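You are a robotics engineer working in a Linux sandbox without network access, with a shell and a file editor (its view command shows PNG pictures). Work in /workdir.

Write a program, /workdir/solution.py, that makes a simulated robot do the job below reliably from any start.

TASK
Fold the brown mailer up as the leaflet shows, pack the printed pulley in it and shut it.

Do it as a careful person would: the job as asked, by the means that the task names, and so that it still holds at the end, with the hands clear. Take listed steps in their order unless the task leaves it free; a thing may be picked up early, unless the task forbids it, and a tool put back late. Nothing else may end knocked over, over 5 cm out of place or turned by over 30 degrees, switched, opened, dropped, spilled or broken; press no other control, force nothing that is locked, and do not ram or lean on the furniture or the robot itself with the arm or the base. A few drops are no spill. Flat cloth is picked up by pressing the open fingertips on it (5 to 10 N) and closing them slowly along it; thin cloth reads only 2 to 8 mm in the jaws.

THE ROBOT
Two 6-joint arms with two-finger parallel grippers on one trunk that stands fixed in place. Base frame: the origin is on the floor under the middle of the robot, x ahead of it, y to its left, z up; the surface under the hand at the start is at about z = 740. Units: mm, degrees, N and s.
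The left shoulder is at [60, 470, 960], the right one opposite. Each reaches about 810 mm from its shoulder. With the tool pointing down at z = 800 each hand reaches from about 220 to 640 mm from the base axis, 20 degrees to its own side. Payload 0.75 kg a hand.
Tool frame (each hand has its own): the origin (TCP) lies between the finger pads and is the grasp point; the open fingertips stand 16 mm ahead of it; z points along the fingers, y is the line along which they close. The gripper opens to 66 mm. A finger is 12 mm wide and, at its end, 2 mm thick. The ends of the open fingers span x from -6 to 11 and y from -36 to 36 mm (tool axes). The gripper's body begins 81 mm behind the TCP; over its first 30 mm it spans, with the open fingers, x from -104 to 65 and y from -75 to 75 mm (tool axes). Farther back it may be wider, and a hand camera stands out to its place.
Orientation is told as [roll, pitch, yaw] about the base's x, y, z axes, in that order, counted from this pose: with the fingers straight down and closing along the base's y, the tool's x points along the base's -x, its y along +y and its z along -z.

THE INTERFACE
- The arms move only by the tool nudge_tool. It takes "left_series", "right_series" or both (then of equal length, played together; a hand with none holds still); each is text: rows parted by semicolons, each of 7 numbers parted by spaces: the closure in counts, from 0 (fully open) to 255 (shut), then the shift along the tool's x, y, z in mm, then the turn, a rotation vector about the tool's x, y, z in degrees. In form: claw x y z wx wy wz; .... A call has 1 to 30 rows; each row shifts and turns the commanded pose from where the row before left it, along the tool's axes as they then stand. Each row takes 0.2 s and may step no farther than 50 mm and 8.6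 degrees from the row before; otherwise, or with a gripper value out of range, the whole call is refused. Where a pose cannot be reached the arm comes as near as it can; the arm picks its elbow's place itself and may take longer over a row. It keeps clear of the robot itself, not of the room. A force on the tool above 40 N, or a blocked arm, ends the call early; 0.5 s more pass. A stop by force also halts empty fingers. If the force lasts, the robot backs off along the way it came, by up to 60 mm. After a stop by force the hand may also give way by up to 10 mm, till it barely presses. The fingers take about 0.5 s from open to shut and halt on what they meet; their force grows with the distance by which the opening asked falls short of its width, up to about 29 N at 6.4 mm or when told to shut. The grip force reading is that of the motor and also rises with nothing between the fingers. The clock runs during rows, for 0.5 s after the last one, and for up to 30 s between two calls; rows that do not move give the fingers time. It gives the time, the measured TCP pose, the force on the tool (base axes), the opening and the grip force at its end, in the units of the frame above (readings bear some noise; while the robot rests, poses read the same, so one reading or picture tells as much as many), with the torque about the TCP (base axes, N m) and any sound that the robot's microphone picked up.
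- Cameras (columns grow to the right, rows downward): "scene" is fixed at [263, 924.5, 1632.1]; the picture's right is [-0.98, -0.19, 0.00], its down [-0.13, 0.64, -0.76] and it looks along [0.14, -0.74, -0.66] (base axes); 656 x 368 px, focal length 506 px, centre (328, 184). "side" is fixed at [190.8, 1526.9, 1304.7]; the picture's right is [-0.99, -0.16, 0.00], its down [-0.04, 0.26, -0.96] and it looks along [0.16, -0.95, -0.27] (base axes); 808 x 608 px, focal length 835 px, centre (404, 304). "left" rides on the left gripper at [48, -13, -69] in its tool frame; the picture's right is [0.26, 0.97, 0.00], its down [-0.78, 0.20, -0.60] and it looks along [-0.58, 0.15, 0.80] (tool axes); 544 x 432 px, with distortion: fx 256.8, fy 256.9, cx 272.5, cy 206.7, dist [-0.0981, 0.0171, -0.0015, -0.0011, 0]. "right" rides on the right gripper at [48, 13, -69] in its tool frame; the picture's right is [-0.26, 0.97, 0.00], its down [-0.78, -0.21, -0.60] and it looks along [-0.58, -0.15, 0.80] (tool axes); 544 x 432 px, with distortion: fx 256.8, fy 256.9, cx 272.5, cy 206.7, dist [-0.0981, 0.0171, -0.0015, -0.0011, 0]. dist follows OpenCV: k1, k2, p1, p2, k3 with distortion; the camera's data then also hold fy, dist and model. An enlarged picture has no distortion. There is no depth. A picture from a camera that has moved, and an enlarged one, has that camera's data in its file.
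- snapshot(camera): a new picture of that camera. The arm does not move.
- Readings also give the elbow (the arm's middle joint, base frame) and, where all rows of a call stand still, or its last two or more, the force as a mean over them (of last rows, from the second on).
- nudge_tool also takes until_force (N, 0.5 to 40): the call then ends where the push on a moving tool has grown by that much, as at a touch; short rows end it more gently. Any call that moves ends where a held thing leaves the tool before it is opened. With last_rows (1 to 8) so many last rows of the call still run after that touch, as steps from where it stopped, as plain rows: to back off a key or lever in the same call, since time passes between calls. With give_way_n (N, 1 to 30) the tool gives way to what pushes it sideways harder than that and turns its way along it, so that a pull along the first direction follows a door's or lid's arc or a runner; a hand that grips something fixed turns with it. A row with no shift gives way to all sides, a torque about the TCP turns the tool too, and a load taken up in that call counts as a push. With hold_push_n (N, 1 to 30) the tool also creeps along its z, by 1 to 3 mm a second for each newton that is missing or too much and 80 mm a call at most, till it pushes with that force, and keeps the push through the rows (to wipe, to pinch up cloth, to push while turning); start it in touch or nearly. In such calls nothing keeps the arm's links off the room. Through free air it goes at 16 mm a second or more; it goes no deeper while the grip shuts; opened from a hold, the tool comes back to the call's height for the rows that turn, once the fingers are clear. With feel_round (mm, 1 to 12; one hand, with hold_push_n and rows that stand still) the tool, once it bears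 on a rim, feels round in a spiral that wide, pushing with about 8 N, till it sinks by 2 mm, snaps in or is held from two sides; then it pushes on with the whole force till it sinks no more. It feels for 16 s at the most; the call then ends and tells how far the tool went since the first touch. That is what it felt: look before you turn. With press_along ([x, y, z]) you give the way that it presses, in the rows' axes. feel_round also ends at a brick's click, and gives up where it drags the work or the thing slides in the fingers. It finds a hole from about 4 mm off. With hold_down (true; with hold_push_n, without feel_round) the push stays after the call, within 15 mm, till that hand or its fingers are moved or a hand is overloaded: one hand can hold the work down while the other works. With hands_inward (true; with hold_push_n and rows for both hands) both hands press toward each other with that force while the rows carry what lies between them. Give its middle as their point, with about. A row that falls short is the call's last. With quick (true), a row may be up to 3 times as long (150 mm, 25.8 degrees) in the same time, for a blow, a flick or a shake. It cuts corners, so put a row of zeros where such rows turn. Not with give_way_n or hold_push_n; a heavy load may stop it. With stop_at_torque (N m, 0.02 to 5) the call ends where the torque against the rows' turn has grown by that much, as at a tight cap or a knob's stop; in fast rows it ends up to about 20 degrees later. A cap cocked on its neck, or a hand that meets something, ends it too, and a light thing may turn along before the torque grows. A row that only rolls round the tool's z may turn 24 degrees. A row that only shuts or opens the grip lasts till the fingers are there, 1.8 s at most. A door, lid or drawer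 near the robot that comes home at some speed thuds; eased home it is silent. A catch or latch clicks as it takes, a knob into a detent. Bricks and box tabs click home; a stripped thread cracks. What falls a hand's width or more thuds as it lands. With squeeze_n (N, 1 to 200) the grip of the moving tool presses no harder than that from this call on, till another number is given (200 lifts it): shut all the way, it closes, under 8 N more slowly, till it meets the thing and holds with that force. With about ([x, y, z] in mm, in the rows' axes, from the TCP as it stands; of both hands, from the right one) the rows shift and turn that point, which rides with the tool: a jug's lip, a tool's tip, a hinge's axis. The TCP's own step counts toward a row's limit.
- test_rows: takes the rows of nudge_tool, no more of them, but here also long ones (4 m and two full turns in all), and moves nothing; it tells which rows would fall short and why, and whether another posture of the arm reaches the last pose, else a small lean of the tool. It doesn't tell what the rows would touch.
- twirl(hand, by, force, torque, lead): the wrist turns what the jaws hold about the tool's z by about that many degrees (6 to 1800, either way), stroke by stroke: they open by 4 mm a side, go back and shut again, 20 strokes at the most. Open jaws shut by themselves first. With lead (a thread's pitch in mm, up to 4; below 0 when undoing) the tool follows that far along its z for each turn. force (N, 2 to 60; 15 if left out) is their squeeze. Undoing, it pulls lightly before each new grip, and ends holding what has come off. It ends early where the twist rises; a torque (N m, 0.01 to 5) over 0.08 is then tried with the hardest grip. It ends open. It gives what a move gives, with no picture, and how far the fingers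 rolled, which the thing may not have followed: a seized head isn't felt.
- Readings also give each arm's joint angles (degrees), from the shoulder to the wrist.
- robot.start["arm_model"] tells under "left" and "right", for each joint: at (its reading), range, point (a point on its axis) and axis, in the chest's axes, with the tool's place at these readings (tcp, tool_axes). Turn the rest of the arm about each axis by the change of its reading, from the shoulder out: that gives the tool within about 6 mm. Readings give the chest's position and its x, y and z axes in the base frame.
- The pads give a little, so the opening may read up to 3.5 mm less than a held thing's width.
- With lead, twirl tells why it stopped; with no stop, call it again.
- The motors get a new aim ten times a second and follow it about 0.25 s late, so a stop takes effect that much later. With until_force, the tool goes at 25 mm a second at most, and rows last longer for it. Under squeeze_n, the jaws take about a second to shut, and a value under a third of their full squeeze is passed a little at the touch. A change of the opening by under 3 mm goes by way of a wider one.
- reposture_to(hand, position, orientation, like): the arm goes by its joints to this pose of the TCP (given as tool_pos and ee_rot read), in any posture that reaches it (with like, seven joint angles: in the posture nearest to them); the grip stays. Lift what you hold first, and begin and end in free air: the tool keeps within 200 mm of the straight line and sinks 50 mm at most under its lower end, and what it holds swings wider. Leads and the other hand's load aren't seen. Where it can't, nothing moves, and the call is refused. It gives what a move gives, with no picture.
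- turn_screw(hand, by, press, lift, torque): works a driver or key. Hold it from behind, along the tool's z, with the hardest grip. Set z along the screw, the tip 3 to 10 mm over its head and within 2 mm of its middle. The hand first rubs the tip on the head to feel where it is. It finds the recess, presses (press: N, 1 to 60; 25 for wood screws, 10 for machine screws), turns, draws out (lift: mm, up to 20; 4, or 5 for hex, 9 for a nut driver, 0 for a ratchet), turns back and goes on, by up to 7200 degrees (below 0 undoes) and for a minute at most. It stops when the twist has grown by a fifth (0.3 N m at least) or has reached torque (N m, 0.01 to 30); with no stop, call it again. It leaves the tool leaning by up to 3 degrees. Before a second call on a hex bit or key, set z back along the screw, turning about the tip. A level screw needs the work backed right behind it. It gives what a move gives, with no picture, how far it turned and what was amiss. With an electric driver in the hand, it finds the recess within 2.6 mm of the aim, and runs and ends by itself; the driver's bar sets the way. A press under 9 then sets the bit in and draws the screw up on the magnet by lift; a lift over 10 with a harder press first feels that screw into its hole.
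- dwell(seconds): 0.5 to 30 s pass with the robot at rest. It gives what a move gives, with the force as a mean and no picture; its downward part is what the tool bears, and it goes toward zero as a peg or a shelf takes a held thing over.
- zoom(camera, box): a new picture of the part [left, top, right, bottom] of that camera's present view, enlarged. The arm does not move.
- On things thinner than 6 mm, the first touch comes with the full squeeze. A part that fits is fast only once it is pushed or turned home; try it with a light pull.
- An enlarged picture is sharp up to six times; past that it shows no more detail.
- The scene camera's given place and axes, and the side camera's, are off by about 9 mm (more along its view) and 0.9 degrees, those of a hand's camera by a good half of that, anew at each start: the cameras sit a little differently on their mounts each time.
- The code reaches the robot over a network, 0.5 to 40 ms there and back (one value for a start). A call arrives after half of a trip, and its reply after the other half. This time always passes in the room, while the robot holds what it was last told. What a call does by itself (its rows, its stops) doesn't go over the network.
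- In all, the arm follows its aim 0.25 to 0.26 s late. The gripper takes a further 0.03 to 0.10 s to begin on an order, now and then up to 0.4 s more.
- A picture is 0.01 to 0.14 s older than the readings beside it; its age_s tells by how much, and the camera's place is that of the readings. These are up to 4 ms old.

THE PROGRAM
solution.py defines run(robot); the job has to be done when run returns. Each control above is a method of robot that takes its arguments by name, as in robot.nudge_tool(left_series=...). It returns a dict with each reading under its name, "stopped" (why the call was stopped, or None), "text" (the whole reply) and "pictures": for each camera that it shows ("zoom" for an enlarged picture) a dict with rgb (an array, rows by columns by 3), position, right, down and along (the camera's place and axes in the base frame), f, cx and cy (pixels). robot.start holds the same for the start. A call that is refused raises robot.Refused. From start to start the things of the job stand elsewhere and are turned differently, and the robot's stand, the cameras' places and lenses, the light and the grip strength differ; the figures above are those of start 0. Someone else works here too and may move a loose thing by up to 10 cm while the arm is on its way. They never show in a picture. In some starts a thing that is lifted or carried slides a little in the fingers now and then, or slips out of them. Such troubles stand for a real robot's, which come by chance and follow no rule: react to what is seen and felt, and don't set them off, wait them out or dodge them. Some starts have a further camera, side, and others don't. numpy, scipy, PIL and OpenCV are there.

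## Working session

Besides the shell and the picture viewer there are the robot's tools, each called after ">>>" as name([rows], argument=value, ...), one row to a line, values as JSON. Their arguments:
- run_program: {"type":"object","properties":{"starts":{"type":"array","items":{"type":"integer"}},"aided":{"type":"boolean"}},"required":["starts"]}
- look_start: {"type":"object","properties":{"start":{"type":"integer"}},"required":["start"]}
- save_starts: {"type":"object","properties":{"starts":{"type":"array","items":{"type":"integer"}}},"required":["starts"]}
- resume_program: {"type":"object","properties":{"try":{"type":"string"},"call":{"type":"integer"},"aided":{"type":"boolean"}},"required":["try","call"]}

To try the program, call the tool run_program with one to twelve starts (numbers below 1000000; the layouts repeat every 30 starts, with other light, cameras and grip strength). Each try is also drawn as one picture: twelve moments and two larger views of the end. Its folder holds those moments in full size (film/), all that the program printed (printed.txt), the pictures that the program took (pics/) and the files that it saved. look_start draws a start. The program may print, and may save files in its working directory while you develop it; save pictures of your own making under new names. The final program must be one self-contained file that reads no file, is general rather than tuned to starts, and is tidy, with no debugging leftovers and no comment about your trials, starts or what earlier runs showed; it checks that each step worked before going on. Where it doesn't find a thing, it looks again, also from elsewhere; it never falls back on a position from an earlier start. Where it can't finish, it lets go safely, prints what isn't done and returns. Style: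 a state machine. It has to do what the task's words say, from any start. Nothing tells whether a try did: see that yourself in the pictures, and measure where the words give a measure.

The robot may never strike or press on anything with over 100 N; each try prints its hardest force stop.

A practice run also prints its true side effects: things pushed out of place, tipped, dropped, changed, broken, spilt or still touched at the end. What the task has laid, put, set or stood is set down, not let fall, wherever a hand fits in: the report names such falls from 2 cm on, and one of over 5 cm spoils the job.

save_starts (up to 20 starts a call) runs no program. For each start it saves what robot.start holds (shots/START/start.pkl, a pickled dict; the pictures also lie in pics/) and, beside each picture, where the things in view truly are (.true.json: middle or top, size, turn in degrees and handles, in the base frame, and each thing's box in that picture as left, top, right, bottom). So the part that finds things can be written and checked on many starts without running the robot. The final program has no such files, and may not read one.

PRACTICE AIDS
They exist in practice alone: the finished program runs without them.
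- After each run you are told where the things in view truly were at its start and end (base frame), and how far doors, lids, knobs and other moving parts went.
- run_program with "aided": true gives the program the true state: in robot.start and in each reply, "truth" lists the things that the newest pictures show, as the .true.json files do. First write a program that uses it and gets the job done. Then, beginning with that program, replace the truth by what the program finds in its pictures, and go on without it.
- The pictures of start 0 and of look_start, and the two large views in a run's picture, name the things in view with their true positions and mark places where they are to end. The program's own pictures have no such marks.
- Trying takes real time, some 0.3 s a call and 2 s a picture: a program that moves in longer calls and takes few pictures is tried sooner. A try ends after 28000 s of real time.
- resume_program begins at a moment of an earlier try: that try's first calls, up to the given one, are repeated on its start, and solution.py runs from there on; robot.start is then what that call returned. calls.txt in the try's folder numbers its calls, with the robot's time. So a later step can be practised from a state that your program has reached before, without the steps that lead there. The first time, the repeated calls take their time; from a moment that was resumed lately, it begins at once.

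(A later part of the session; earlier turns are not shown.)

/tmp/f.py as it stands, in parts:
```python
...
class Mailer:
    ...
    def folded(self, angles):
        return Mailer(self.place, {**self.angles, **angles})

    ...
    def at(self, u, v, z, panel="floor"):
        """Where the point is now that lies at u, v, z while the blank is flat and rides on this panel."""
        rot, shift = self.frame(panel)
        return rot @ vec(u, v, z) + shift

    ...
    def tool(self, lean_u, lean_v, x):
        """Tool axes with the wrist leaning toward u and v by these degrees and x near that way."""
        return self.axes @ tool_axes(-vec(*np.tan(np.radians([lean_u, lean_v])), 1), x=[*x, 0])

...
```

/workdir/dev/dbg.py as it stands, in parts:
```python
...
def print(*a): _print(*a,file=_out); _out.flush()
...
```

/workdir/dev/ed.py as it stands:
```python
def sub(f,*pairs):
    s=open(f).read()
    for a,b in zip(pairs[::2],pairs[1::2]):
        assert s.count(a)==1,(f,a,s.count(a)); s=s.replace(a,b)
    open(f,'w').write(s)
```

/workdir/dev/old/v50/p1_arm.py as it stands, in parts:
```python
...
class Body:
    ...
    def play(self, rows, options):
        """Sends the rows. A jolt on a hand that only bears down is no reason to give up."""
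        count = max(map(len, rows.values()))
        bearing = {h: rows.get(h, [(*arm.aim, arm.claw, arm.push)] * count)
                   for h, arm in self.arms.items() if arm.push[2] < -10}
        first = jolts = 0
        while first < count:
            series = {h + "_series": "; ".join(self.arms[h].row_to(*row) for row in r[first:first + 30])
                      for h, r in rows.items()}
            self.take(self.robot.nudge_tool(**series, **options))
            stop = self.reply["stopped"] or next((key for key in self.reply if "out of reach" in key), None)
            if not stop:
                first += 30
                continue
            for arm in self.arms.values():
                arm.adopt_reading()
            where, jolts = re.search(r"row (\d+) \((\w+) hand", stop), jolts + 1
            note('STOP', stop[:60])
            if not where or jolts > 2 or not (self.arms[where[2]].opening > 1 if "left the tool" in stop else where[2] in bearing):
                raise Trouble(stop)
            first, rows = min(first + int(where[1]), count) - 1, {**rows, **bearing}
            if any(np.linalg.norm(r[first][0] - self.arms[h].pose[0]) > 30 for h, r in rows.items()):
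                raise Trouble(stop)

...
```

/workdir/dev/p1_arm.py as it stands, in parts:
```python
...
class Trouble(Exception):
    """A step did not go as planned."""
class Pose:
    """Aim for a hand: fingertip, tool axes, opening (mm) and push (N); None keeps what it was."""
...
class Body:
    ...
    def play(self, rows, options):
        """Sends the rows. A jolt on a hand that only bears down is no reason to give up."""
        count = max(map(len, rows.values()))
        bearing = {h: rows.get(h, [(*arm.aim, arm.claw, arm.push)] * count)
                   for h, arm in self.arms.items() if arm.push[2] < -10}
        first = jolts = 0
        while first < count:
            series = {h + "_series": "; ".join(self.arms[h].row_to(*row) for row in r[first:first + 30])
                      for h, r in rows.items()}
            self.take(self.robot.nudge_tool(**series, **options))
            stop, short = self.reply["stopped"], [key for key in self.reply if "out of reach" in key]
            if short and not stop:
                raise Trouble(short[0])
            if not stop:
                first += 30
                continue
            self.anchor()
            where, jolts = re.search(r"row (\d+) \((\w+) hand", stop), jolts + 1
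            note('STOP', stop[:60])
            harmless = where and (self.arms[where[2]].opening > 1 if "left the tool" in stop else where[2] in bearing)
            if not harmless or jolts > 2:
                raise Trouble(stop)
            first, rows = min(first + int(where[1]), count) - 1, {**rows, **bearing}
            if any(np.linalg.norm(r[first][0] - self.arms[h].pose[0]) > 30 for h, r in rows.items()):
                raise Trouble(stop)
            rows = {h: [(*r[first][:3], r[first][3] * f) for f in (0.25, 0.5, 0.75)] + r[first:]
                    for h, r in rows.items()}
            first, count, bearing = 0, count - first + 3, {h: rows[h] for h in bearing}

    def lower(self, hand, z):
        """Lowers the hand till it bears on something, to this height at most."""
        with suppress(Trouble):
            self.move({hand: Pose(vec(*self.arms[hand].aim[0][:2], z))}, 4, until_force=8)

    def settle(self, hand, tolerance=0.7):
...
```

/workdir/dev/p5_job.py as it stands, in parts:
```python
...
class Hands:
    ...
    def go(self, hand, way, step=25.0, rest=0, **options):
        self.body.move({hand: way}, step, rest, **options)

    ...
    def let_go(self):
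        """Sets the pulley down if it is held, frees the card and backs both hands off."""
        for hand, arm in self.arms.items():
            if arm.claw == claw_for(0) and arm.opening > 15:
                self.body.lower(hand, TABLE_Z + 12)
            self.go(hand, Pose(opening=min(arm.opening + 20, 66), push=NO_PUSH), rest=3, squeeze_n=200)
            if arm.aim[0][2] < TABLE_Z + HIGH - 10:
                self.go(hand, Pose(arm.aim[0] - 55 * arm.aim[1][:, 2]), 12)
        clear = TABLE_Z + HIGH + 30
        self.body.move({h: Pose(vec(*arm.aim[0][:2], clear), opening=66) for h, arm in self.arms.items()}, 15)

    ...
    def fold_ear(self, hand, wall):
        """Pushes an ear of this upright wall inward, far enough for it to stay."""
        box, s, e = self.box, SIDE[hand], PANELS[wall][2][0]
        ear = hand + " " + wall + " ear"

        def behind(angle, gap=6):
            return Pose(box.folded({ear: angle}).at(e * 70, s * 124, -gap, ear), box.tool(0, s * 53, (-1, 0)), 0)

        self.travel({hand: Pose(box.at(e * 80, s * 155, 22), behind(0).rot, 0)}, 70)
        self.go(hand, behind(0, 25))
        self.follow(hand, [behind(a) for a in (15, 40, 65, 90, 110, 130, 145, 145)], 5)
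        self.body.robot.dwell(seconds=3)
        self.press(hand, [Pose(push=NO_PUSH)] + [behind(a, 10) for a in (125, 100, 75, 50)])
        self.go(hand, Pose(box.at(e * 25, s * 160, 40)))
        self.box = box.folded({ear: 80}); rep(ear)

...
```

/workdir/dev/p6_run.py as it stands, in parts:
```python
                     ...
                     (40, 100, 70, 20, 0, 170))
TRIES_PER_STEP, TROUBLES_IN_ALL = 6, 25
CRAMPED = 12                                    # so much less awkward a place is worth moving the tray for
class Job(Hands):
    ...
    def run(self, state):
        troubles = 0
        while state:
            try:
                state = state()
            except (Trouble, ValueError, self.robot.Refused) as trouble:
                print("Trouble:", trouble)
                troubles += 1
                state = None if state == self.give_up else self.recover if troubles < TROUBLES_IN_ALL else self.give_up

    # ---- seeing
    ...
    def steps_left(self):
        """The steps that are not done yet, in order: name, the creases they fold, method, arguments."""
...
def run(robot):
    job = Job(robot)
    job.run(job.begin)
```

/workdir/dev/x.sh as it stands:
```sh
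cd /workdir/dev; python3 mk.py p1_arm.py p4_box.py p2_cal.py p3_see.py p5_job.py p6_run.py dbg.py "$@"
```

```bash
cd /workdir/dev; cat > /tmp/ed1.py <<'E'
import sys; sys.path.insert(0,'/workdir/dev')
from ed import sub
sub('p1_arm.py','''            stop, short = self.reply["stopped"], [key for key in self.reply if "out of reach" in key]
            if short and not stop:
                raise Trouble(short[0])
''','''            stop = self.reply["stopped"] or next((key for key in self.reply if "out of reach" in key), None)
''')
sub('p5_job.py','''                self.go(hand, Pose(arm.aim[0] - 55 * arm.aim[1][:, 2]), 12)
''','''                with suppress(Trouble):
                    self.go(hand, Pose(arm.aim[0] - 55 * arm.aim[1][:, 2]), 12)
''','''        ear = hand + " " + wall + " ear"

        def behind(angle, gap=6):
            return Pose(box.folded({ear: angle}).at(e * 70, s * 124, -gap, ear), box.tool(0, s * 53, (-1, 0)), 0)
''','''        ear = hand + " " + wall + " ear"

        def behind(angle, gap=6):
            """At the front the hand starts more upright, which keeps the arm clear of the robot's body."""
            lean = 53 if wall == "back" else np.interp(angle, [15, 90], [43, 53])
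            return Pose(box.folded({ear: angle}).at(e * 70, s * 124, -gap, ear), box.tool(0, s * lean, (-1, 0)), 0)
''')
sub('p6_run.py','TRIES_PER_STEP, TROUBLES_IN_ALL = 6, 25','TRIES_PER_STEP, TROUBLES_IN_A_ROW = 6, 6',
'''        troubles = 0
        while state:
            try:
                state = state()
''','''        troubles = 0
        while state:
            if state == self.choose:
                troubles = 0
            try:
                state = state()
''','''                state = None if state == self.give_up else self.recover if troubles < TROUBLES_IN_ALL else self.give_up
''','''                if state == self.give_up:
                    return
                state = self.recover if troubles < TROUBLES_IN_A_ROW else self.give_up
''')
E
python3 /tmp/ed1.py
cat > e.py <<'E'
def exp():
    J.run(J.begin if S is None else J.choose)
TRIES_PER_STEP=4; TROUBLES_IN_A_ROW=3
E
cat > e17.py <<'E'
def exp():
    old=J.choose
    def choose():
        return None if J.steps_left()[0][0].startswith('roll the right') else old()
    J.choose=choose
    J.run(J.choose)
TRIES_PER_STEP=3; TROUBLES_IN_A_ROW=3
E
sh x.sh e17.py ../runs/095_start5/cp_203.pkl
```

```text
resume at call 203
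```

>>> resume_program(try="095_start5", call=203, aided=true)

```text
start 5: the program ran to its end; ended at 708 s after 131 calls; force stops 1, the hardest at 40 N; side effects: none; picture: runs/096_start5/film.png
truly, at the start (base frame, mm): brown mailer middle [295.0, 33.0, 741.0], turned -87.0 degrees; printed pulley middle [517.0, 298.0, 756.0], turned -118.0 degrees; brown mailer inside top [299.0, 33.0, 743.0], turned -87.0 degrees; brown mailer right outer wall middle [302.0, -82.0, 741.0], turned to -0.0 degrees (shut 90.0, open 0.0); brown mailer right front ear middle [223.0, -80.0, 741.0], turned to -0.0 degrees (shut 90.0, open 0.0); brown mailer right wall top middle [304.0, -111.0, 741.0], turned to 0.0 degrees (shut 90.0, open 0.0); brown mailer front wall middle [215.0, 28.0, 741.0], turned to 0.0 degrees (shut 90.0, open 0.0); brown mailer right back ear middle [381.0, -70.0, 741.0], turned to 0.0 degrees (shut 90.0, open 0.0); brown mailer right inner wall middle [306.0, -141.0, 741.0], turned to 0.0 degrees (shut 90.0, open 0.0); brown mailer back wall middle [376.0, 38.0, 741.0], turned to -0.0 degrees (shut 90.0, open 0.0); order tray middle [517.0, 298.0, 745.0], turned -118.0 degrees; brown mailer right lid wing middle [461.0, -53.0, 741.0], turned to 0.0 degrees (shut 90.0, open 0.0); brown mailer left outer wall middle [288.0, 148.0, 741.0], turned to -0.0 degrees (shut 90.0, open 0.0); brown mailer left front ear middle [210.0, 137.0, 741.0], turned to -0.0 degrees (shut 90.0, open 0.0); brown mailer lid middle [454.0, 43.0, 741.0], turned to -0.0 degrees (shut 90.0, open 0.0); brown mailer left back ear middle [368.0, 146.0, 741.0], turned to 0.0 degrees (shut 90.0, open 0.0)
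truly, at the end (base frame, mm): brown mailer middle [365.0, -17.0, 741.0], turned -97.0 degrees; printed pulley middle [517.0, 298.0, 756.0], turned -118.0 degrees; brown mailer inside top [368.0, -18.0, 743.0], turned -97.0 degrees; brown mailer left lid wing middle [433.0, 72.0, 848.0], turned to 1.4 degrees (shut 90.0, open 0.0); brown mailer right lid wing middle [411.0, -120.0, 848.0], turned to 0.7 degrees (shut 90.0, open 0.0); brown mailer tuck flap middle [423.0, -24.0, 922.0], turned to 0.0 degrees (shut 90.0, open 0.0); brown mailer left wall top middle [374.0, 67.0, 795.0], turned to 90.0 degrees (shut 90.0, open 0.0); brown mailer left front ear middle [344.0, 71.0, 767.0], turned to 89.5 degrees (shut 90.0, open 0.0); brown mailer lid middle [422.0, -24.0, 847.0], turned to 3.6 degrees (shut 90.0, open 0.0); brown mailer left outer wall middle [375.0, 71.0, 768.0], turned to 89.4 degrees (shut 90.0, open 0.0); brown mailer left inner wall middle [374.0, 64.0, 768.0], turned to 89.2 degrees (shut 90.0, open 0.0); brown mailer right front ear middle [324.0, -100.0, 767.0], turned to 85.6 degrees (shut 90.0, open 0.0); brown mailer left back ear middle [406.0, 63.0, 768.0], turned to 89.4 degrees (shut 90.0, open 0.0); brown mailer right inner wall middle [344.0, -190.0, 743.0], turned to 0.7 degrees (shut 90.0, open 0.0); brown mailer right back ear middle [386.0, -109.0, 768.0], turned to 80.8 degrees (shut 90.0, open 0.0); brown mailer right wall top middle [348.0, -161.0, 742.0], turned to 0.7 degrees (shut 90.0, open 0.0)
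truly, parts that move: brown mailer right outer wall turns from 90 (shut) to 0 (open) degrees: -0 at the start, -0.1 to 3.4 on the way, 0.7 at the end; brown mailer right front ear turns from 90 (shut) to 0 (open) degrees: -0 at the start, -13.7 to 148.9 on the way, 85.6 at the end; brown mailer right wall top turns from 90 (shut) to 0 (open) degrees: 0 at the start, -0.9 to 0.8 on the way, 0.7 at the end; brown mailer front wall turns from 90 (shut) to 0 (open) degrees: 0 at the start, 0 to 141.3 on the way, 89.5 at the end; brown mailer right back ear turns from 90 (shut) to 0 (open) degrees: 0 at the start, -27.9 to 141.7 on the way, 80.8 at the end; brown mailer right inner wall turns from 90 (shut) to 0 (open) degrees: 0 at the start, 0 to 1 on the way, 0.7 at the end; brown mailer back wall turns from 90 (shut) to 0 (open) degrees: -0 at the start, -0.1 to 89.3 on the way, 86 at the end; brown mailer right lid wing turns from 90 (shut) to 0 (open) degrees: 0 at the start, -10.1 to 8.1 on the way, 0.7 at the end
```

```bash
cd /workdir; grep -h '^STEP\|^Trouble\|^Not\|^The\|^FAIL\|reach\|STOP' runs/096_start5/out.txt | cut -c1-150; cd dev; python3 fin.py /workdir/solution.py; mkdir -p old/v65; cp p[1-6]_*.py old/v65/; cp ../solution.py old/v65/final.py; diff old/v64/final.py old/v65/final.py; ls ../runs | sed 's/.*_start//' | sort -n | uniq | tr '\n' ' '; python3 -c "
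print([720000+30*k+l for k,l in enumerate([24,23,7,8,29,5,13,0,26,18])])"
```

```text
STEP fold the right ears
STEP fold the left ears
STEP straighten the walls
STEP roll the left side
STOP stopped in row 5 (left hand): the held thing left the tool; 
unused top set()
unused attrs set()
unused methods set()
1832 lines
317,319c317
<             stop, short = self.reply["stopped"], [key for key in self.reply if "out of reach" in key]
<             if short and not stop:
<                 raise Trouble(short[0])
---
>             stop = self.reply["stopped"] or next((key for key in self.reply if "out of reach" in key), None)
1036c1034,1035
<                 self.go(hand, Pose(arm.aim[0] - 55 * arm.aim[1][:, 2]), 12)
---
>                 with suppress(Trouble):
>                     self.go(hand, Pose(arm.aim[0] - 55 * arm.aim[1][:, 2]), 12)
1249c1248,1250
<             return Pose(box.folded({ear: angle}).at(e * 70, s * 124, -gap, ear), box.tool(0, s * 53, (-1, 0)), 0)
---
>             """At the front the hand starts more upright, which keeps the arm clear of the robot's body."""
>             lean = 53 if wall == "back" else np.interp(angle, [15, 90], [43, 53])
>             return Pose(box.folded({ear: angle}).at(e * 70, s * 124, -gap, ear), box.tool(0, s * lean, (-1, 0)), 0)
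1533c1534
< TRIES_PER_STEP, TROUBLES_IN_ALL = 6, 25
---
> TRIES_PER_STEP, TROUBLES_IN_A_ROW = 6, 6
1551a1553,1554
>             if state == self.choose:
>                 troubles = 0
1557c1560,1562
<                 state = None if state == self.give_up else self.recover if troubles < TROUBLES_IN_ALL else self.give_up
---
>                 if state == self.give_up:
>                     return
>                 state = self.recover if troubles < TROUBLES_IN_A_ROW else self.give_up
0 1 2 3 4 5 6 7 8 9 11 13 14 15 16 17 20 21 22 23 24 25 26 27 28 29 30 31 32 35 37 38 39 40 41 42 43 44 46 47 48 49 53 54 59 60 63 64 65 66 67 70 72 75 76 77 84 97 98 113 121 124 126 127 134 135 138 150 151 152 153 156 159 160 161 162 163 185 187 188 196 197 199 210 302 1020 3002 4240 9014 30004 50011 60005 60018 90008 120009 123433 240011 480014 600017 734409 777019 888881 900019 [720024, 720053, 720067, 720098, 720149, 720155, 720193, 720210, 720266, 720288]
```

>>> run_program(starts=[720024,720053,720067,720098,720149,720155,720193,720210,720266,720288])

```text
start 720024: the program ran to its end; ended at 1144 s after 562 calls; force stops 0; side effects: none; picture: runs/097_start720024/film.png
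truly, at the start (base frame, mm): brown mailer middle [330.0, -137.0, 741.0], turned -133.0 degrees; printed pulley middle [589.0, -88.0, 756.0], turned -164.0 degrees; brown mailer inside top [333.0, -139.0, 743.0], turned -133.0 degrees; brown mailer right back ear middle [314.0, -270.0, 741.0], turned to 0.0 degrees (shut 90.0, open 0.0); brown mailer right lid wing middle [382.0, -317.0, 741.0], turned to 0.0 degrees (shut 90.0, open 0.0); brown mailer right wall top middle [232.0, -243.0, 741.0], turned to 0.0 degrees (shut 90.0, open 0.0); brown mailer right outer wall middle [252.0, -221.0, 741.0], turned to -0.0 degrees (shut 90.0, open 0.0); brown mailer right inner wall middle [212.0, -264.0, 741.0], turned to 0.0 degrees (shut 90.0, open 0.0); brown mailer back wall middle [389.0, -192.0, 741.0], turned to -0.0 degrees (shut 90.0, open 0.0); brown mailer lid middle [447.0, -245.0, 741.0], turned to -0.0 degrees (shut 90.0, open 0.0); brown mailer tuck flap middle [502.0, -297.0, 741.0], turned to -0.0 degrees (shut 90.0, open 0.0); brown mailer right front ear middle [198.0, -162.0, 741.0], turned to -0.0 degrees (shut 90.0, open 0.0); mailer leaflet middle [619.0, -458.0, 873.0], turned -142.0 degrees; brown mailer left lid wing middle [513.0, -176.0, 741.0], turned to 0.0 degrees (shut 90.0, open 0.0); brown mailer front wall middle [272.0, -82.0, 741.0], turned to 0.0 degrees (shut 90.0, open 0.0); brown mailer left back ear middle [462.0, -111.0, 741.0], turned to 0.0 degrees (shut 90.0, open 0.0)
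truly, at the end (base frame, mm): brown mailer middle [362.0, -17.0, 741.0], turned -93.0 degrees; printed pulley middle [370.0, -16.0, 755.0], turned 134.0 degrees; brown mailer inside top [366.0, -18.0, 743.0], turned -93.0 degrees; brown mailer left wall top middle [367.0, 68.0, 795.0], turned to 87.3 degrees (shut 90.0, open 0.0); brown mailer right wall top middle [357.0, -103.0, 794.0], turned to 92.9 degrees (shut 90.0, open 0.0); brown mailer left front ear middle [337.0, 69.0, 767.0], turned to 89.5 degrees (shut 90.0, open 0.0); brown mailer right front ear middle [326.0, -101.0, 767.0], turned to 89.5 degrees (shut 90.0, open 0.0); brown mailer left lid wing middle [367.0, 59.0, 773.0], turned to 92.6 degrees (shut 90.0, open 0.0); brown mailer left outer wall middle [368.0, 71.0, 768.0], turned to 89.5 degrees (shut 90.0, open 0.0); brown mailer right lid wing middle [358.0, -94.0, 773.0], turned to 90.8 degrees (shut 90.0, open 0.0); brown mailer left inner wall middle [367.0, 64.0, 769.0], turned to 91.9 degrees (shut 90.0, open 0.0); brown mailer right outer wall middle [357.0, -106.0, 768.0], turned to 89.5 degrees (shut 90.0, open 0.0); brown mailer right inner wall middle [357.0, -99.0, 768.0], turned to 86.3 degrees (shut 90.0, open 0.0); brown mailer left back ear middle [397.0, 66.0, 766.0], turned to 89.5 degrees (shut 90.0, open 0.0); brown mailer right back ear middle [387.0, -104.0, 766.0], turned to 89.5 degrees (shut 90.0, open 0.0); brown mailer lid middle [363.0, -17.0, 792.0], turned to 91.0 degrees (shut 90.0, open 0.0)
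truly, parts that move: brown mailer right back ear turns from 90 (shut) to 0 (open) degrees: 0 at the start, -38.5 to 141.7 on the way, 89.5 at the end; brown mailer right lid wing turns from 90 (shut) to 0 (open) degrees: 0 at the start, -9 to 152.6 on the way, 90.8 at the end; brown mailer right wall top turns from 90 (shut) to 0 (open) degrees: 0 at the start, -1 to 98.3 on the way, 92.9 at the end; brown mailer right outer wall turns from 90 (shut) to 0 (open) degrees: -0 at the start, -0.1 to 90.5 on the way, 89.5 at the end; brown mailer right inner wall turns from 90 (shut) to 0 (open) degrees: 0 at the start, 0 to 107.9 on the way, 86.3 at the end; brown mailer back wall turns from 90 (shut) to 0 (open) degrees: -0 at the start, -0 to 91.5 on the way, 91.4 at the end; brown mailer lid turns from 90 (shut) to 0 (open) degrees: -0 at the start, -1.1 to 91.1 on the way, 91 at the end; brown mailer tuck flap turns from 90 (shut) to 0 (open) degrees: -0 at the start, -15.3 to 125.4 on the way, 88.5 at the end
The mailer is folded and shut, with the pulley in it.

start 720053: the program ran to its end; ended at 1132 s after 558 calls; force stops 0; side effects: none; picture: runs/097_start720053/film.png
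truly, at the start (base frame, mm): brown mailer middle [293.0, -116.0, 741.0], turned -123.0 degrees; printed pulley middle [562.0, -2.0, 756.0], turned -166.0 degrees; brown mailer inside top [297.0, -118.0, 743.0], turned -123.0 degrees; brown mailer left inner wall middle [389.0, 30.0, 741.0], turned to 0.0 degrees (shut 90.0, open 0.0); brown mailer left wall top middle [373.0, 5.0, 741.0], turned to 0.0 degrees (shut 90.0, open 0.0); brown mailer left front ear middle [286.0, 18.0, 741.0], turned to -0.0 degrees (shut 90.0, open 0.0); brown mailer left outer wall middle [356.0, -20.0, 741.0], turned to -0.0 degrees (shut 90.0, open 0.0); brown mailer right lid wing middle [375.0, -284.0, 741.0], turned to 0.0 degrees (shut 90.0, open 0.0); brown mailer left back ear middle [419.0, -68.0, 741.0], turned to 0.0 degrees (shut 90.0, open 0.0); brown mailer right back ear middle [300.0, -250.0, 741.0], turned to 0.0 degrees (shut 90.0, open 0.0); brown mailer front wall middle [226.0, -72.0, 741.0], turned to 0.0 degrees (shut 90.0, open 0.0); brown mailer lid middle [427.0, -203.0, 741.0], turned to -0.0 degrees (shut 90.0, open 0.0); brown mailer tuck flap middle [490.0, -244.0, 741.0], turned to -0.0 degrees (shut 90.0, open 0.0); mailer leaflet middle [585.0, -446.0, 873.0], turned -141.0 degrees; brown mailer back wall middle [361.0, -160.0, 741.0], turned to -0.0 degrees (shut 90.0, open 0.0); brown mailer left lid wing middle [480.0, -123.0, 741.0], turned to 0.0 degrees (shut 90.0, open 0.0)
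truly, at the end (base frame, mm): brown mailer middle [361.0, -28.0, 741.0], turned -95.0 degrees; printed pulley middle [366.0, -28.0, 755.0], turned -112.0 degrees; brown mailer inside top [365.0, -29.0, 743.0], turned -95.0 degrees; brown mailer left wall top middle [369.0, 56.0, 795.0], turned to 87.2 degrees (shut 90.0, open 0.0); brown mailer right wall top middle [354.0, -113.0, 794.0], turned to 92.8 degrees (shut 90.0, open 0.0); brown mailer left lid wing middle [368.0, 47.0, 773.0], turned to 93.4 degrees (shut 90.0, open 0.0); brown mailer left outer wall middle [369.0, 60.0, 768.0], turned to 89.5 degrees (shut 90.0, open 0.0); brown mailer left front ear middle [338.0, 59.0, 767.0], turned to 89.5 degrees (shut 90.0, open 0.0); brown mailer left inner wall middle [368.0, 53.0, 769.0], turned to 92.0 degrees (shut 90.0, open 0.0); brown mailer right front ear middle [323.0, -111.0, 767.0], turned to 89.5 degrees (shut 90.0, open 0.0); brown mailer right lid wing middle [355.0, -105.0, 773.0], turned to 91.6 degrees (shut 90.0, open 0.0); brown mailer right outer wall middle [354.0, -117.0, 768.0], turned to 89.5 degrees (shut 90.0, open 0.0); brown mailer left back ear middle [398.0, 54.0, 766.0], turned to 89.5 degrees (shut 90.0, open 0.0); brown mailer right inner wall middle [354.0, -110.0, 768.0], turned to 86.4 degrees (shut 90.0, open 0.0); brown mailer right back ear middle [384.0, -116.0, 766.0], turned to 89.5 degrees (shut 90.0, open 0.0); brown mailer lid middle [362.0, -28.0, 792.0], turned to 91.0 degrees (shut 90.0, open 0.0)
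truly, parts that move: brown mailer left inner wall turns from 90 (shut) to 0 (open) degrees: 0 at the start, 0 to 110.2 on the way, 92 at the end; brown mailer left wall top turns from 90 (shut) to 0 (open) degrees: 0 at the start, -1 to 96.8 on the way, 87.2 at the end; brown mailer left front ear turns from 90 (shut) to 0 (open) degrees: -0 at the start, -25.3 to 148.5 on the way, 89.5 at the end; brown mailer left outer wall turns from 90 (shut) to 0 (open) degrees: -0 at the start, -2.6 to 90.5 on the way, 89.5 at the end; brown mailer right lid wing turns from 90 (shut) to 0 (open) degrees: 0 at the start, -8 to 153.9 on the way, 91.6 at the end; brown mailer left back ear turns from 90 (shut) to 0 (open) degrees: 0 at the start, -27.8 to 144.6 on the way, 89.5 at the end; brown mailer right back ear turns from 90 (shut) to 0 (open) degrees: 0 at the start, -27.4 to 141.7 on the way, 89.5 at the end; brown mailer front wall turns from 90 (shut) to 0 (open) degrees: 0 at the start, 0 to 144.9 on the way, 89 at the end
The mailer is folded and shut, with the pulley in it.

start 720067: the program ran to its end; ended at 1115 s after 554 calls; force stops 0; side effects: none; picture: runs/097_start720067/film.png
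truly, at the start (base frame, mm): brown mailer middle [300.0, -136.0, 741.0], turned -117.0 degrees; printed pulley middle [533.0, 20.0, 756.0], turned 121.0 degrees; brown mailer inside top [304.0, -137.0, 743.0], turned -117.0 degrees; brown mailer left inner wall middle [379.0, 20.0, 741.0], turned to 0.0 degrees (shut 90.0, open 0.0); brown mailer left wall top middle [366.0, -6.0, 741.0], turned to 0.0 degrees (shut 90.0, open 0.0); brown mailer left outer wall middle [352.0, -33.0, 741.0], turned to -0.0 degrees (shut 90.0, open 0.0); brown mailer left front ear middle [278.0, -3.0, 741.0], turned to -0.0 degrees (shut 90.0, open 0.0); brown mailer left back ear middle [420.0, -74.0, 741.0], turned to 0.0 degrees (shut 90.0, open 0.0); brown mailer right lid wing middle [400.0, -294.0, 741.0], turned to 0.0 degrees (shut 90.0, open 0.0); brown mailer right back ear middle [322.0, -268.0, 741.0], turned to 0.0 degrees (shut 90.0, open 0.0); order tray middle [533.0, 20.0, 745.0], turned 121.0 degrees; mailer leaflet middle [561.0, -530.0, 873.0], turned -123.0 degrees; brown mailer front wall middle [229.0, -100.0, 741.0], turned to 0.0 degrees (shut 90.0, open 0.0); brown mailer lid middle [443.0, -207.0, 741.0], turned to -0.0 degrees (shut 90.0, open 0.0); brown mailer right inner wall middle [222.0, -291.0, 741.0], turned to 0.0 degrees (shut 90.0, open 0.0); brown mailer right wall top middle [235.0, -265.0, 741.0], turned to 0.0 degrees (shut 90.0, open 0.0)
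truly, at the end (base frame, mm): brown mailer middle [363.0, -23.0, 741.0], turned -95.0 degrees; printed pulley middle [376.0, -26.0, 755.0], turned -165.0 degrees; brown mailer inside top [367.0, -23.0, 743.0], turned -95.0 degrees; brown mailer left wall top middle [371.0, 62.0, 795.0], turned to 79.8 degrees (shut 90.0, open 0.0); brown mailer right wall top middle [356.0, -108.0, 795.0], turned to 85.8 degrees (shut 90.0, open 0.0); brown mailer right front ear middle [325.0, -105.0, 767.0], turned to 89.5 degrees (shut 90.0, open 0.0); brown mailer left front ear middle [340.0, 65.0, 767.0], turned to 89.5 degrees (shut 90.0, open 0.0); brown mailer right lid wing middle [357.0, -99.0, 773.0], turned to 91.2 degrees (shut 90.0, open 0.0); brown mailer left outer wall middle [371.0, 65.0, 768.0], turned to 89.6 degrees (shut 90.0, open 0.0); brown mailer left lid wing middle [370.0, 52.0, 773.0], turned to 94.3 degrees (shut 90.0, open 0.0); brown mailer right outer wall middle [356.0, -111.0, 768.0], turned to 89.5 degrees (shut 90.0, open 0.0); brown mailer left inner wall middle [370.0, 58.0, 770.0], turned to 99.3 degrees (shut 90.0, open 0.0); brown mailer right inner wall middle [356.0, -104.0, 769.0], turned to 93.4 degrees (shut 90.0, open 0.0); brown mailer left back ear middle [401.0, 59.0, 766.0], turned to 89.5 degrees (shut 90.0, open 0.0); brown mailer right back ear middle [386.0, -110.0, 766.0], turned to 89.5 degrees (shut 90.0, open 0.0); brown mailer lid middle [364.0, -23.0, 792.0], turned to 91.0 degrees (shut 90.0, open 0.0)
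truly, parts that move: brown mailer left inner wall turns from 90 (shut) to 0 (open) degrees: 0 at the start, 0 to 110.2 on the way, 99.3 at the end; brown mailer left wall top turns from 90 (shut) to 0 (open) degrees: 0 at the start, -0.7 to 85.4 on the way, 79.8 at the end; brown mailer left outer wall turns from 90 (shut) to 0 (open) degrees: -0 at the start, -0.1 to 90.5 on the way, 89.6 at the end; brown mailer left front ear turns from 90 (shut) to 0 (open) degrees: -0 at the start, -2.6 to 143.6 on the way, 89.5 at the end; brown mailer left back ear turns from 90 (shut) to 0 (open) degrees: 0 at the start, -13.8 to 146.3 on the way, 89.5 at the end; brown mailer right lid wing turns from 90 (shut) to 0 (open) degrees: 0 at the start, -7.3 to 153.3 on the way, 91.2 at the end; brown mailer right back ear turns from 90 (shut) to 0 (open) degrees: 0 at the start, -16.8 to 143.8 on the way, 89.5 at the end; brown mailer front wall turns from 90 (shut) to 0 (open) degrees: 0 at the start, 0 to 135.8 on the way, 88.9 at the end
The mailer is folded and shut, with the pulley in it.

start 720098: the program ran to its end; ended at 1026 s after 504 calls; force stops 0; side effects: none; picture: runs/097_start720098/film.png
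truly, at the start (base frame, mm): brown mailer middle [370.0, -92.0, 741.0], turned -140.0 degrees; printed pulley middle [593.0, 118.0, 756.0], turned -162.0 degrees; brown mailer inside top [373.0, -95.0, 743.0], turned -140.0 degrees; brown mailer right back ear middle [337.0, -222.0, 741.0], turned to 0.0 degrees (shut 90.0, open 0.0); brown mailer back wall middle [421.0, -154.0, 741.0], turned to -0.0 degrees (shut 90.0, open 0.0); brown mailer right lid wing middle [398.0, -277.0, 741.0], turned to 0.0 degrees (shut 90.0, open 0.0); brown mailer right outer wall middle [281.0, -165.0, 741.0], turned to -0.0 degrees (shut 90.0, open 0.0); brown mailer right wall top middle [258.0, -184.0, 741.0], turned to 0.0 degrees (shut 90.0, open 0.0); brown mailer lid middle [472.0, -215.0, 741.0], turned to -0.0 degrees (shut 90.0, open 0.0); brown mailer left front ear middle [403.0, 38.0, 741.0], turned to -0.0 degrees (shut 90.0, open 0.0); brown mailer right inner wall middle [236.0, -203.0, 741.0], turned to 0.0 degrees (shut 90.0, open 0.0); brown mailer front wall middle [319.0, -30.0, 741.0], turned to 0.0 degrees (shut 90.0, open 0.0); brown mailer right front ear middle [236.0, -100.0, 741.0], turned to -0.0 degrees (shut 90.0, open 0.0); brown mailer tuck flap middle [520.0, -273.0, 741.0], turned to -0.0 degrees (shut 90.0, open 0.0); brown mailer left back ear middle [504.0, -84.0, 741.0], turned to 0.0 degrees (shut 90.0, open 0.0); brown mailer left outer wall middle [459.0, -19.0, 741.0], turned to -0.0 degrees (shut 90.0, open 0.0)
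truly, at the end (base frame, mm): brown mailer middle [376.0, -30.0, 741.0], turned -103.0 degrees; printed pulley middle [384.0, -33.0, 755.0], turned -106.0 degrees; brown mailer inside top [380.0, -31.0, 743.0], turned -103.0 degrees; brown mailer left wall top middle [396.0, 53.0, 795.0], turned to 88.2 degrees (shut 90.0, open 0.0); brown mailer right wall top middle [357.0, -113.0, 794.0], turned to 92.7 degrees (shut 90.0, open 0.0); brown mailer left front ear middle [365.0, 60.0, 767.0], turned to 89.5 degrees (shut 90.0, open 0.0); brown mailer left lid wing middle [393.0, 44.0, 773.0], turned to 94.3 degrees (shut 90.0, open 0.0); brown mailer right outer wall middle [357.0, -116.0, 768.0], turned to 89.5 degrees (shut 90.0, open 0.0); brown mailer left outer wall middle [396.0, 57.0, 768.0], turned to 89.5 degrees (shut 90.0, open 0.0); brown mailer right lid wing middle [359.0, -104.0, 773.0], turned to 91.1 degrees (shut 90.0, open 0.0); brown mailer left inner wall middle [395.0, 50.0, 769.0], turned to 91.0 degrees (shut 90.0, open 0.0); brown mailer right inner wall middle [358.0, -109.0, 768.0], turned to 86.5 degrees (shut 90.0, open 0.0); brown mailer right back ear middle [386.0, -119.0, 766.0], turned to 89.5 degrees (shut 90.0, open 0.0); brown mailer left back ear middle [425.0, 46.0, 766.0], turned to 89.5 degrees (shut 90.0, open 0.0); brown mailer lid middle [377.0, -30.0, 792.0], turned to 91.0 degrees (shut 90.0, open 0.0); brown mailer front wall middle [323.0, -18.0, 768.0], turned to 88.9 degrees (shut 90.0, open 0.0)
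truly, parts that move: brown mailer right back ear turns from 90 (shut) to 0 (open) degrees: 0 at the start, -27.8 to 143.8 on the way, 89.5 at the end; brown mailer back wall turns from 90 (shut) to 0 (open) degrees: -0 at the start, -0 to 91.5 on the way, 91.4 at the end; brown mailer right lid wing turns from 90 (shut) to 0 (open) degrees: 0 at the start, -9.6 to 153 on the way, 91.1 at the end; brown mailer right outer wall turns from 90 (shut) to 0 (open) degrees: -0 at the start, -0.1 to 90.5 on the way, 89.5 at the end; brown mailer right wall top turns from 90 (shut) to 0 (open) degrees: 0 at the start, -0.9 to 98 on the way, 92.7 at the end; brown mailer lid turns from 90 (shut) to 0 (open) degrees: -0 at the start, -0.2 to 91.1 on the way, 91 at the end; brown mailer left front ear turns from 90 (shut) to 0 (open) degrees: -0 at the start, -15.4 to 148.6 on the way, 89.5 at the end; brown mailer right inner wall turns from 90 (shut) to 0 (open) degrees: 0 at the start, 0 to 109.1 on the way, 86.5 at the end
The mailer is folded and shut, with the pulley in it.

start 720149: the program ran to its end; ended at 1007 s after 497 calls; force stops 0; side effects: none; picture: runs/097_start720149/film.png
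truly, at the start (base frame, mm): brown mailer middle [389.0, -64.0, 741.0], turned -166.0 degrees; printed pulley middle [644.0, 92.0, 756.0], turned -124.0 degrees; brown mailer inside top [390.0, -67.0, 743.0], turned -166.0 degrees; brown mailer front wall middle [370.0, 14.0, 741.0], turned to 0.0 degrees (shut 90.0, open 0.0); brown mailer right front ear middle [265.0, -13.0, 741.0], turned to -0.0 degrees (shut 90.0, open 0.0); brown mailer left front ear middle [475.0, 39.0, 741.0], turned to -0.0 degrees (shut 90.0, open 0.0); brown mailer right wall top middle [249.0, -98.0, 741.0], turned to 0.0 degrees (shut 90.0, open 0.0); brown mailer right outer wall middle [278.0, -91.0, 741.0], turned to -0.0 degrees (shut 90.0, open 0.0); brown mailer right inner wall middle [220.0, -106.0, 741.0], turned to 0.0 degrees (shut 90.0, open 0.0); brown mailer right back ear middle [303.0, -167.0, 741.0], turned to 0.0 degrees (shut 90.0, open 0.0); brown mailer right lid wing middle [335.0, -243.0, 741.0], turned to 0.0 degrees (shut 90.0, open 0.0); brown mailer back wall middle [409.0, -142.0, 741.0], turned to -0.0 degrees (shut 90.0, open 0.0); brown mailer left outer wall middle [501.0, -36.0, 741.0], turned to -0.0 degrees (shut 90.0, open 0.0); brown mailer left wall top middle [530.0, -29.0, 741.0], turned to 0.0 degrees (shut 90.0, open 0.0); brown mailer lid middle [428.0, -218.0, 741.0], turned to -0.0 degrees (shut 90.0, open 0.0); brown mailer left inner wall middle [558.0, -22.0, 741.0], turned to 0.0 degrees (shut 90.0, open 0.0)
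truly, at the end (base frame, mm): brown mailer middle [388.0, -31.0, 741.0], turned -102.0 degrees; printed pulley middle [390.0, -32.0, 755.0], turned -112.0 degrees; brown mailer inside top [392.0, -32.0, 743.0], turned -102.0 degrees; brown mailer left wall top middle [406.0, 52.0, 795.0], turned to 86.0 degrees (shut 90.0, open 0.0); brown mailer right wall top middle [370.0, -114.0, 794.0], turned to 93.1 degrees (shut 90.0, open 0.0); brown mailer left front ear middle [376.0, 59.0, 767.0], turned to 89.5 degrees (shut 90.0, open 0.0); brown mailer left lid wing middle [404.0, 44.0, 773.0], turned to 91.9 degrees (shut 90.0, open 0.0); brown mailer left outer wall middle [407.0, 56.0, 768.0], turned to 89.5 degrees (shut 90.0, open 0.0); brown mailer left inner wall middle [405.0, 49.0, 769.0], turned to 93.2 degrees (shut 90.0, open 0.0); brown mailer right front ear middle [340.0, -107.0, 767.0], turned to 89.5 degrees (shut 90.0, open 0.0); brown mailer right outer wall middle [369.0, -117.0, 768.0], turned to 89.5 degrees (shut 90.0, open 0.0); brown mailer right lid wing middle [372.0, -106.0, 773.0], turned to 91.7 degrees (shut 90.0, open 0.0); brown mailer right inner wall middle [371.0, -110.0, 768.0], turned to 86.1 degrees (shut 90.0, open 0.0); brown mailer left back ear middle [435.0, 46.0, 766.0], turned to 89.5 degrees (shut 90.0, open 0.0); brown mailer right back ear middle [399.0, -120.0, 766.0], turned to 89.5 degrees (shut 90.0, open 0.0); brown mailer lid middle [388.0, -31.0, 792.0], turned to 91.0 degrees (shut 90.0, open 0.0)
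truly, parts that move: brown mailer front wall turns from 90 (shut) to 0 (open) degrees: 0 at the start, 0 to 143.2 on the way, 88.9 at the end; brown mailer right front ear turns from 90 (shut) to 0 (open) degrees: -0 at the start, -19.5 to 151.2 on the way, 89.5 at the end; brown mailer left front ear turns from 90 (shut) to 0 (open) degrees: -0 at the start, -20.9 to 147.1 on the way, 89.5 at the end; brown mailer right wall top turns from 90 (shut) to 0 (open) degrees: 0 at the start, -1.1 to 97.9 on the way, 93.1 at the end; brown mailer right outer wall turns from 90 (shut) to 0 (open) degrees: -0 at the start, -0.5 to 90.5 on the way, 89.5 at the end; brown mailer right inner wall turns from 90 (shut) to 0 (open) degrees: 0 at the start, 0 to 111 on the way, 86.1 at the end; brown mailer right back ear turns from 90 (shut) to 0 (open) degrees: 0 at the start, -14.7 to 144.5 on the way, 89.5 at the end; brown mailer right lid wing turns from 90 (shut) to 0 (open) degrees: 0 at the start, -6.6 to 153.9 on the way, 91.7 at the end
The mailer is folded and shut, with the pulley in it.

start 720155: the program ran to its end; ended at 952 s after 451 calls; force stops 0; side effects: none; picture: runs/097_start720155/film.png
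truly, at the start (base frame, mm): brown mailer middle [295.0, 33.0, 741.0], turned -87.0 degrees; printed pulley middle [517.0, 298.0, 756.0], turned -118.0 degrees; brown mailer inside top [299.0, 33.0, 743.0], turned -87.0 degrees; brown mailer right back ear middle [381.0, -70.0, 741.0], turned to 0.0 degrees (shut 90.0, open 0.0); brown mailer right outer wall middle [302.0, -82.0, 741.0], turned to -0.0 degrees (shut 90.0, open 0.0); brown mailer right wall top middle [304.0, -111.0, 741.0], turned to 0.0 degrees (shut 90.0, open 0.0); brown mailer back wall middle [376.0, 38.0, 741.0], turned to -0.0 degrees (shut 90.0, open 0.0); brown mailer right inner wall middle [306.0, -141.0, 741.0], turned to 0.0 degrees (shut 90.0, open 0.0); brown mailer right lid wing middle [461.0, -53.0, 741.0], turned to 0.0 degrees (shut 90.0, open 0.0); brown mailer right front ear middle [223.0, -80.0, 741.0], turned to -0.0 degrees (shut 90.0, open 0.0); brown mailer lid middle [454.0, 43.0, 741.0], turned to -0.0 degrees (shut 90.0, open 0.0); brown mailer front wall middle [215.0, 28.0, 741.0], turned to 0.0 degrees (shut 90.0, open 0.0); brown mailer left back ear middle [368.0, 146.0, 741.0], turned to 0.0 degrees (shut 90.0, open 0.0); brown mailer left outer wall middle [288.0, 148.0, 741.0], turned to -0.0 degrees (shut 90.0, open 0.0); brown mailer tuck flap middle [530.0, 47.0, 741.0], turned to -0.0 degrees (shut 90.0, open 0.0); brown mailer left inner wall middle [285.0, 207.0, 741.0], turned to 0.0 degrees (shut 90.0, open 0.0)
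truly, at the end (base frame, mm): brown mailer middle [368.0, -17.0, 741.0], turned -95.0 degrees; printed pulley middle [377.0, -17.0, 755.0], turned 155.0 degrees; brown mailer inside top [372.0, -17.0, 743.0], turned -95.0 degrees; brown mailer left wall top middle [376.0, 68.0, 795.0], turned to 88.7 degrees (shut 90.0, open 0.0); brown mailer right wall top middle [360.0, -102.0, 795.0], turned to 90.4 degrees (shut 90.0, open 0.0); brown mailer left front ear middle [345.0, 71.0, 767.0], turned to 89.5 degrees (shut 90.0, open 0.0); brown mailer left lid wing middle [375.0, 59.0, 773.0], turned to 92.4 degrees (shut 90.0, open 0.0); brown mailer left outer wall middle [376.0, 71.0, 768.0], turned to 89.5 degrees (shut 90.0, open 0.0); brown mailer left inner wall middle [375.0, 64.0, 769.0], turned to 90.5 degrees (shut 90.0, open 0.0); brown mailer right front ear middle [329.0, -99.0, 767.0], turned to 89.5 degrees (shut 90.0, open 0.0); brown mailer right outer wall middle [359.0, -105.0, 768.0], turned to 89.5 degrees (shut 90.0, open 0.0); brown mailer right lid wing middle [361.0, -93.0, 773.0], turned to 91.8 degrees (shut 90.0, open 0.0); brown mailer right inner wall middle [360.0, -98.0, 768.0], turned to 88.9 degrees (shut 90.0, open 0.0); brown mailer left back ear middle [405.0, 65.0, 766.0], turned to 89.5 degrees (shut 90.0, open 0.0); brown mailer lid middle [368.0, -17.0, 792.0], turned to 91.0 degrees (shut 90.0, open 0.0); brown mailer right back ear middle [389.0, -105.0, 766.0], turned to 89.5 degrees (shut 90.0, open 0.0)
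truly, parts that move: brown mailer right back ear turns from 90 (shut) to 0 (open) degrees: 0 at the start, -27.8 to 143.8 on the way, 89.5 at the end; brown mailer right outer wall turns from 90 (shut) to 0 (open) degrees: -0 at the start, -0.1 to 90.5 on the way, 89.5 at the end; brown mailer right wall top turns from 90 (shut) to 0 (open) degrees: 0 at the start, -1.1 to 98.1 on the way, 90.4 at the end; brown mailer back wall turns from 90 (shut) to 0 (open) degrees: -0 at the start, -0 to 91.5 on the way, 91.4 at the end; brown mailer right inner wall turns from 90 (shut) to 0 (open) degrees: 0 at the start, 0 to 110.4 on the way, 88.9 at the end; brown mailer right lid wing turns from 90 (shut) to 0 (open) degrees: 0 at the start, -10.2 to 154.2 on the way, 91.8 at the end; brown mailer right front ear turns from 90 (shut) to 0 (open) degrees: -0 at the start, -16.4 to 149.1 on the way, 89.5 at the end; brown mailer lid turns from 90 (shut) to 0 (open) degrees: -0 at the start, -0.1 to 91.1 on the way, 91 at the end
The mailer is folded and shut, with the pulley in it.

start 720193: the program ran to its end; ended at 970 s after 482 calls; force stops 0; side effects: none; picture: runs/097_start720193/film.png
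truly, at the start (base frame, mm): brown mailer middle [365.0, -38.0, 741.0], turned -92.0 degrees; printed pulley middle [452.0, 310.0, 756.0], turned 83.0 degrees; brown mailer inside top [369.0, -38.0, 743.0], turned -92.0 degrees; brown mailer left inner wall middle [373.0, 136.0, 741.0], turned to 0.0 degrees (shut 90.0, open 0.0); brown mailer right outer wall middle [361.0, -153.0, 741.0], turned to -0.0 degrees (shut 90.0, open 0.0); brown mailer right front ear middle [282.0, -143.0, 741.0], turned to -0.0 degrees (shut 90.0, open 0.0); brown mailer right wall top middle [360.0, -183.0, 741.0], turned to 0.0 degrees (shut 90.0, open 0.0); brown mailer left wall top middle [371.0, 107.0, 741.0], turned to 0.0 degrees (shut 90.0, open 0.0); brown mailer front wall middle [285.0, -35.0, 741.0], turned to 0.0 degrees (shut 90.0, open 0.0); brown mailer right inner wall middle [358.0, -212.0, 741.0], turned to 0.0 degrees (shut 90.0, open 0.0); brown mailer right back ear middle [440.0, -149.0, 741.0], turned to 0.0 degrees (shut 90.0, open 0.0); order tray middle [452.0, 310.0, 745.0], turned 83.0 degrees; brown mailer left outer wall middle [370.0, 77.0, 741.0], turned to -0.0 degrees (shut 90.0, open 0.0); brown mailer back wall middle [446.0, -41.0, 741.0], turned to -0.0 degrees (shut 90.0, open 0.0); brown mailer left front ear middle [291.0, 74.0, 741.0], turned to -0.0 degrees (shut 90.0, open 0.0); brown mailer left back ear middle [449.0, 67.0, 741.0], turned to 0.0 degrees (shut 90.0, open 0.0)
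truly, at the end (base frame, mm): brown mailer middle [368.0, -11.0, 741.0], turned -92.0 degrees; printed pulley middle [378.0, -13.0, 755.0], turned 14.0 degrees; brown mailer inside top [372.0, -11.0, 743.0], turned -92.0 degrees; brown mailer left wall top middle [371.0, 75.0, 795.0], turned to 89.0 degrees (shut 90.0, open 0.0); brown mailer right wall top middle [366.0, -96.0, 794.0], turned to 92.6 degrees (shut 90.0, open 0.0); brown mailer left front ear middle [340.0, 75.0, 767.0], turned to 89.4 degrees (shut 90.0, open 0.0); brown mailer left lid wing middle [371.0, 66.0, 773.0], turned to 92.0 degrees (shut 90.0, open 0.0); brown mailer left outer wall middle [371.0, 78.0, 768.0], turned to 89.5 degrees (shut 90.0, open 0.0); brown mailer left inner wall middle [371.0, 71.0, 769.0], turned to 90.2 degrees (shut 90.0, open 0.0); brown mailer left back ear middle [401.0, 73.0, 766.0], turned to 89.5 degrees (shut 90.0, open 0.0); brown mailer right outer wall middle [366.0, -99.0, 768.0], turned to 89.5 degrees (shut 90.0, open 0.0); brown mailer right lid wing middle [366.0, -87.0, 773.0], turned to 91.0 degrees (shut 90.0, open 0.0); brown mailer right inner wall middle [366.0, -92.0, 768.0], turned to 86.6 degrees (shut 90.0, open 0.0); brown mailer lid middle [369.0, -11.0, 792.0], turned to 91.0 degrees (shut 90.0, open 0.0); brown mailer right back ear middle [396.0, -97.0, 766.0], turned to 89.5 degrees (shut 90.0, open 0.0); brown mailer front wall middle [314.0, -9.0, 768.0], turned to 88.8 degrees (shut 90.0, open 0.0)
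truly, parts that move: brown mailer left inner wall turns from 90 (shut) to 0 (open) degrees: 0 at the start, 0 to 108.8 on the way, 90.2 at the end; brown mailer right outer wall turns from 90 (shut) to 0 (open) degrees: -0 at the start, -0.7 to 90.5 on the way, 89.5 at the end; brown mailer right front ear turns from 90 (shut) to 0 (open) degrees: -0 at the start, -27.9 to 146.8 on the way, 89.5 at the end; brown mailer right wall top turns from 90 (shut) to 0 (open) degrees: 0 at the start, -1 to 98.1 on the way, 92.6 at the end; brown mailer left wall top turns from 90 (shut) to 0 (open) degrees: 0 at the start, -0.8 to 98 on the way, 89 at the end; brown mailer front wall turns from 90 (shut) to 0 (open) degrees: 0 at the start, 0 to 146.4 on the way, 88.8 at the end; brown mailer right inner wall turns from 90 (shut) to 0 (open) degrees: 0 at the start, 0 to 110.9 on the way, 86.6 at the end; brown mailer right back ear turns from 90 (shut) to 0 (open) degrees: 0 at the start, -24.6 to 142.1 on the way, 89.5 at the end
The mailer is folded and shut, with the pulley in it.

start 720210: the program ran to its end; ended at 953 s after 467 calls; force stops 0; side effects: none; picture: runs/097_start720210/film.png
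truly, at the start (base frame, mm): brown mailer middle [392.0, -29.0, 741.0], turned -110.0 degrees; printed pulley middle [548.0, 286.0, 756.0], turned 83.0 degrees; brown mailer inside top [396.0, -30.0, 743.0], turned -110.0 degrees; brown mailer left front ear middle [355.0, 100.0, 741.0], turned to -0.0 degrees (shut 90.0, open 0.0); brown mailer left inner wall middle [452.0, 135.0, 741.0], turned to 0.0 degrees (shut 90.0, open 0.0); brown mailer left wall top middle [442.0, 107.0, 741.0], turned to 0.0 degrees (shut 90.0, open 0.0); brown mailer left outer wall middle [432.0, 79.0, 741.0], turned to -0.0 degrees (shut 90.0, open 0.0); order tray middle [548.0, 286.0, 745.0], turned 83.0 degrees; brown mailer left back ear middle [504.0, 46.0, 741.0], turned to 0.0 degrees (shut 90.0, open 0.0); brown mailer front wall middle [317.0, -1.0, 741.0], turned to 0.0 degrees (shut 90.0, open 0.0); brown mailer right front ear middle [280.0, -103.0, 741.0], turned to -0.0 degrees (shut 90.0, open 0.0); brown mailer right outer wall middle [352.0, -137.0, 741.0], turned to -0.0 degrees (shut 90.0, open 0.0); brown mailer right wall top middle [342.0, -165.0, 741.0], turned to 0.0 degrees (shut 90.0, open 0.0); brown mailer right inner wall middle [331.0, -192.0, 741.0], turned to 0.0 degrees (shut 90.0, open 0.0); brown mailer back wall middle [468.0, -57.0, 741.0], turned to -0.0 degrees (shut 90.0, open 0.0); brown mailer right back ear middle [429.0, -158.0, 741.0], turned to 0.0 degrees (shut 90.0, open 0.0)
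truly, at the end (base frame, mm): brown mailer middle [374.0, -21.0, 741.0], turned -95.0 degrees; printed pulley middle [382.0, -20.0, 755.0], turned 10.0 degrees; brown mailer inside top [378.0, -22.0, 743.0], turned -95.0 degrees; brown mailer right wall top middle [366.0, -106.0, 794.0], turned to 93.6 degrees (shut 90.0, open 0.0); brown mailer left wall top middle [382.0, 63.0, 795.0], turned to 87.1 degrees (shut 90.0, open 0.0); brown mailer left front ear middle [351.0, 66.0, 767.0], turned to 89.5 degrees (shut 90.0, open 0.0); brown mailer right lid wing middle [367.0, -98.0, 773.0], turned to 91.6 degrees (shut 90.0, open 0.0); brown mailer right outer wall middle [365.0, -110.0, 768.0], turned to 89.5 degrees (shut 90.0, open 0.0); brown mailer left lid wing middle [381.0, 54.0, 773.0], turned to 92.6 degrees (shut 90.0, open 0.0); brown mailer left outer wall middle [382.0, 67.0, 768.0], turned to 89.5 degrees (shut 90.0, open 0.0); brown mailer right inner wall middle [366.0, -102.0, 768.0], turned to 85.6 degrees (shut 90.0, open 0.0); brown mailer left inner wall middle [382.0, 60.0, 769.0], turned to 92.1 degrees (shut 90.0, open 0.0); brown mailer right back ear middle [395.0, -109.0, 766.0], turned to 89.5 degrees (shut 90.0, open 0.0); brown mailer left back ear middle [412.0, 60.0, 766.0], turned to 89.5 degrees (shut 90.0, open 0.0); brown mailer lid middle [374.0, -21.0, 792.0], turned to 91.0 degrees (shut 90.0, open 0.0); brown mailer front wall middle [320.0, -16.0, 768.0], turned to 88.9 degrees (shut 90.0, open 0.0)
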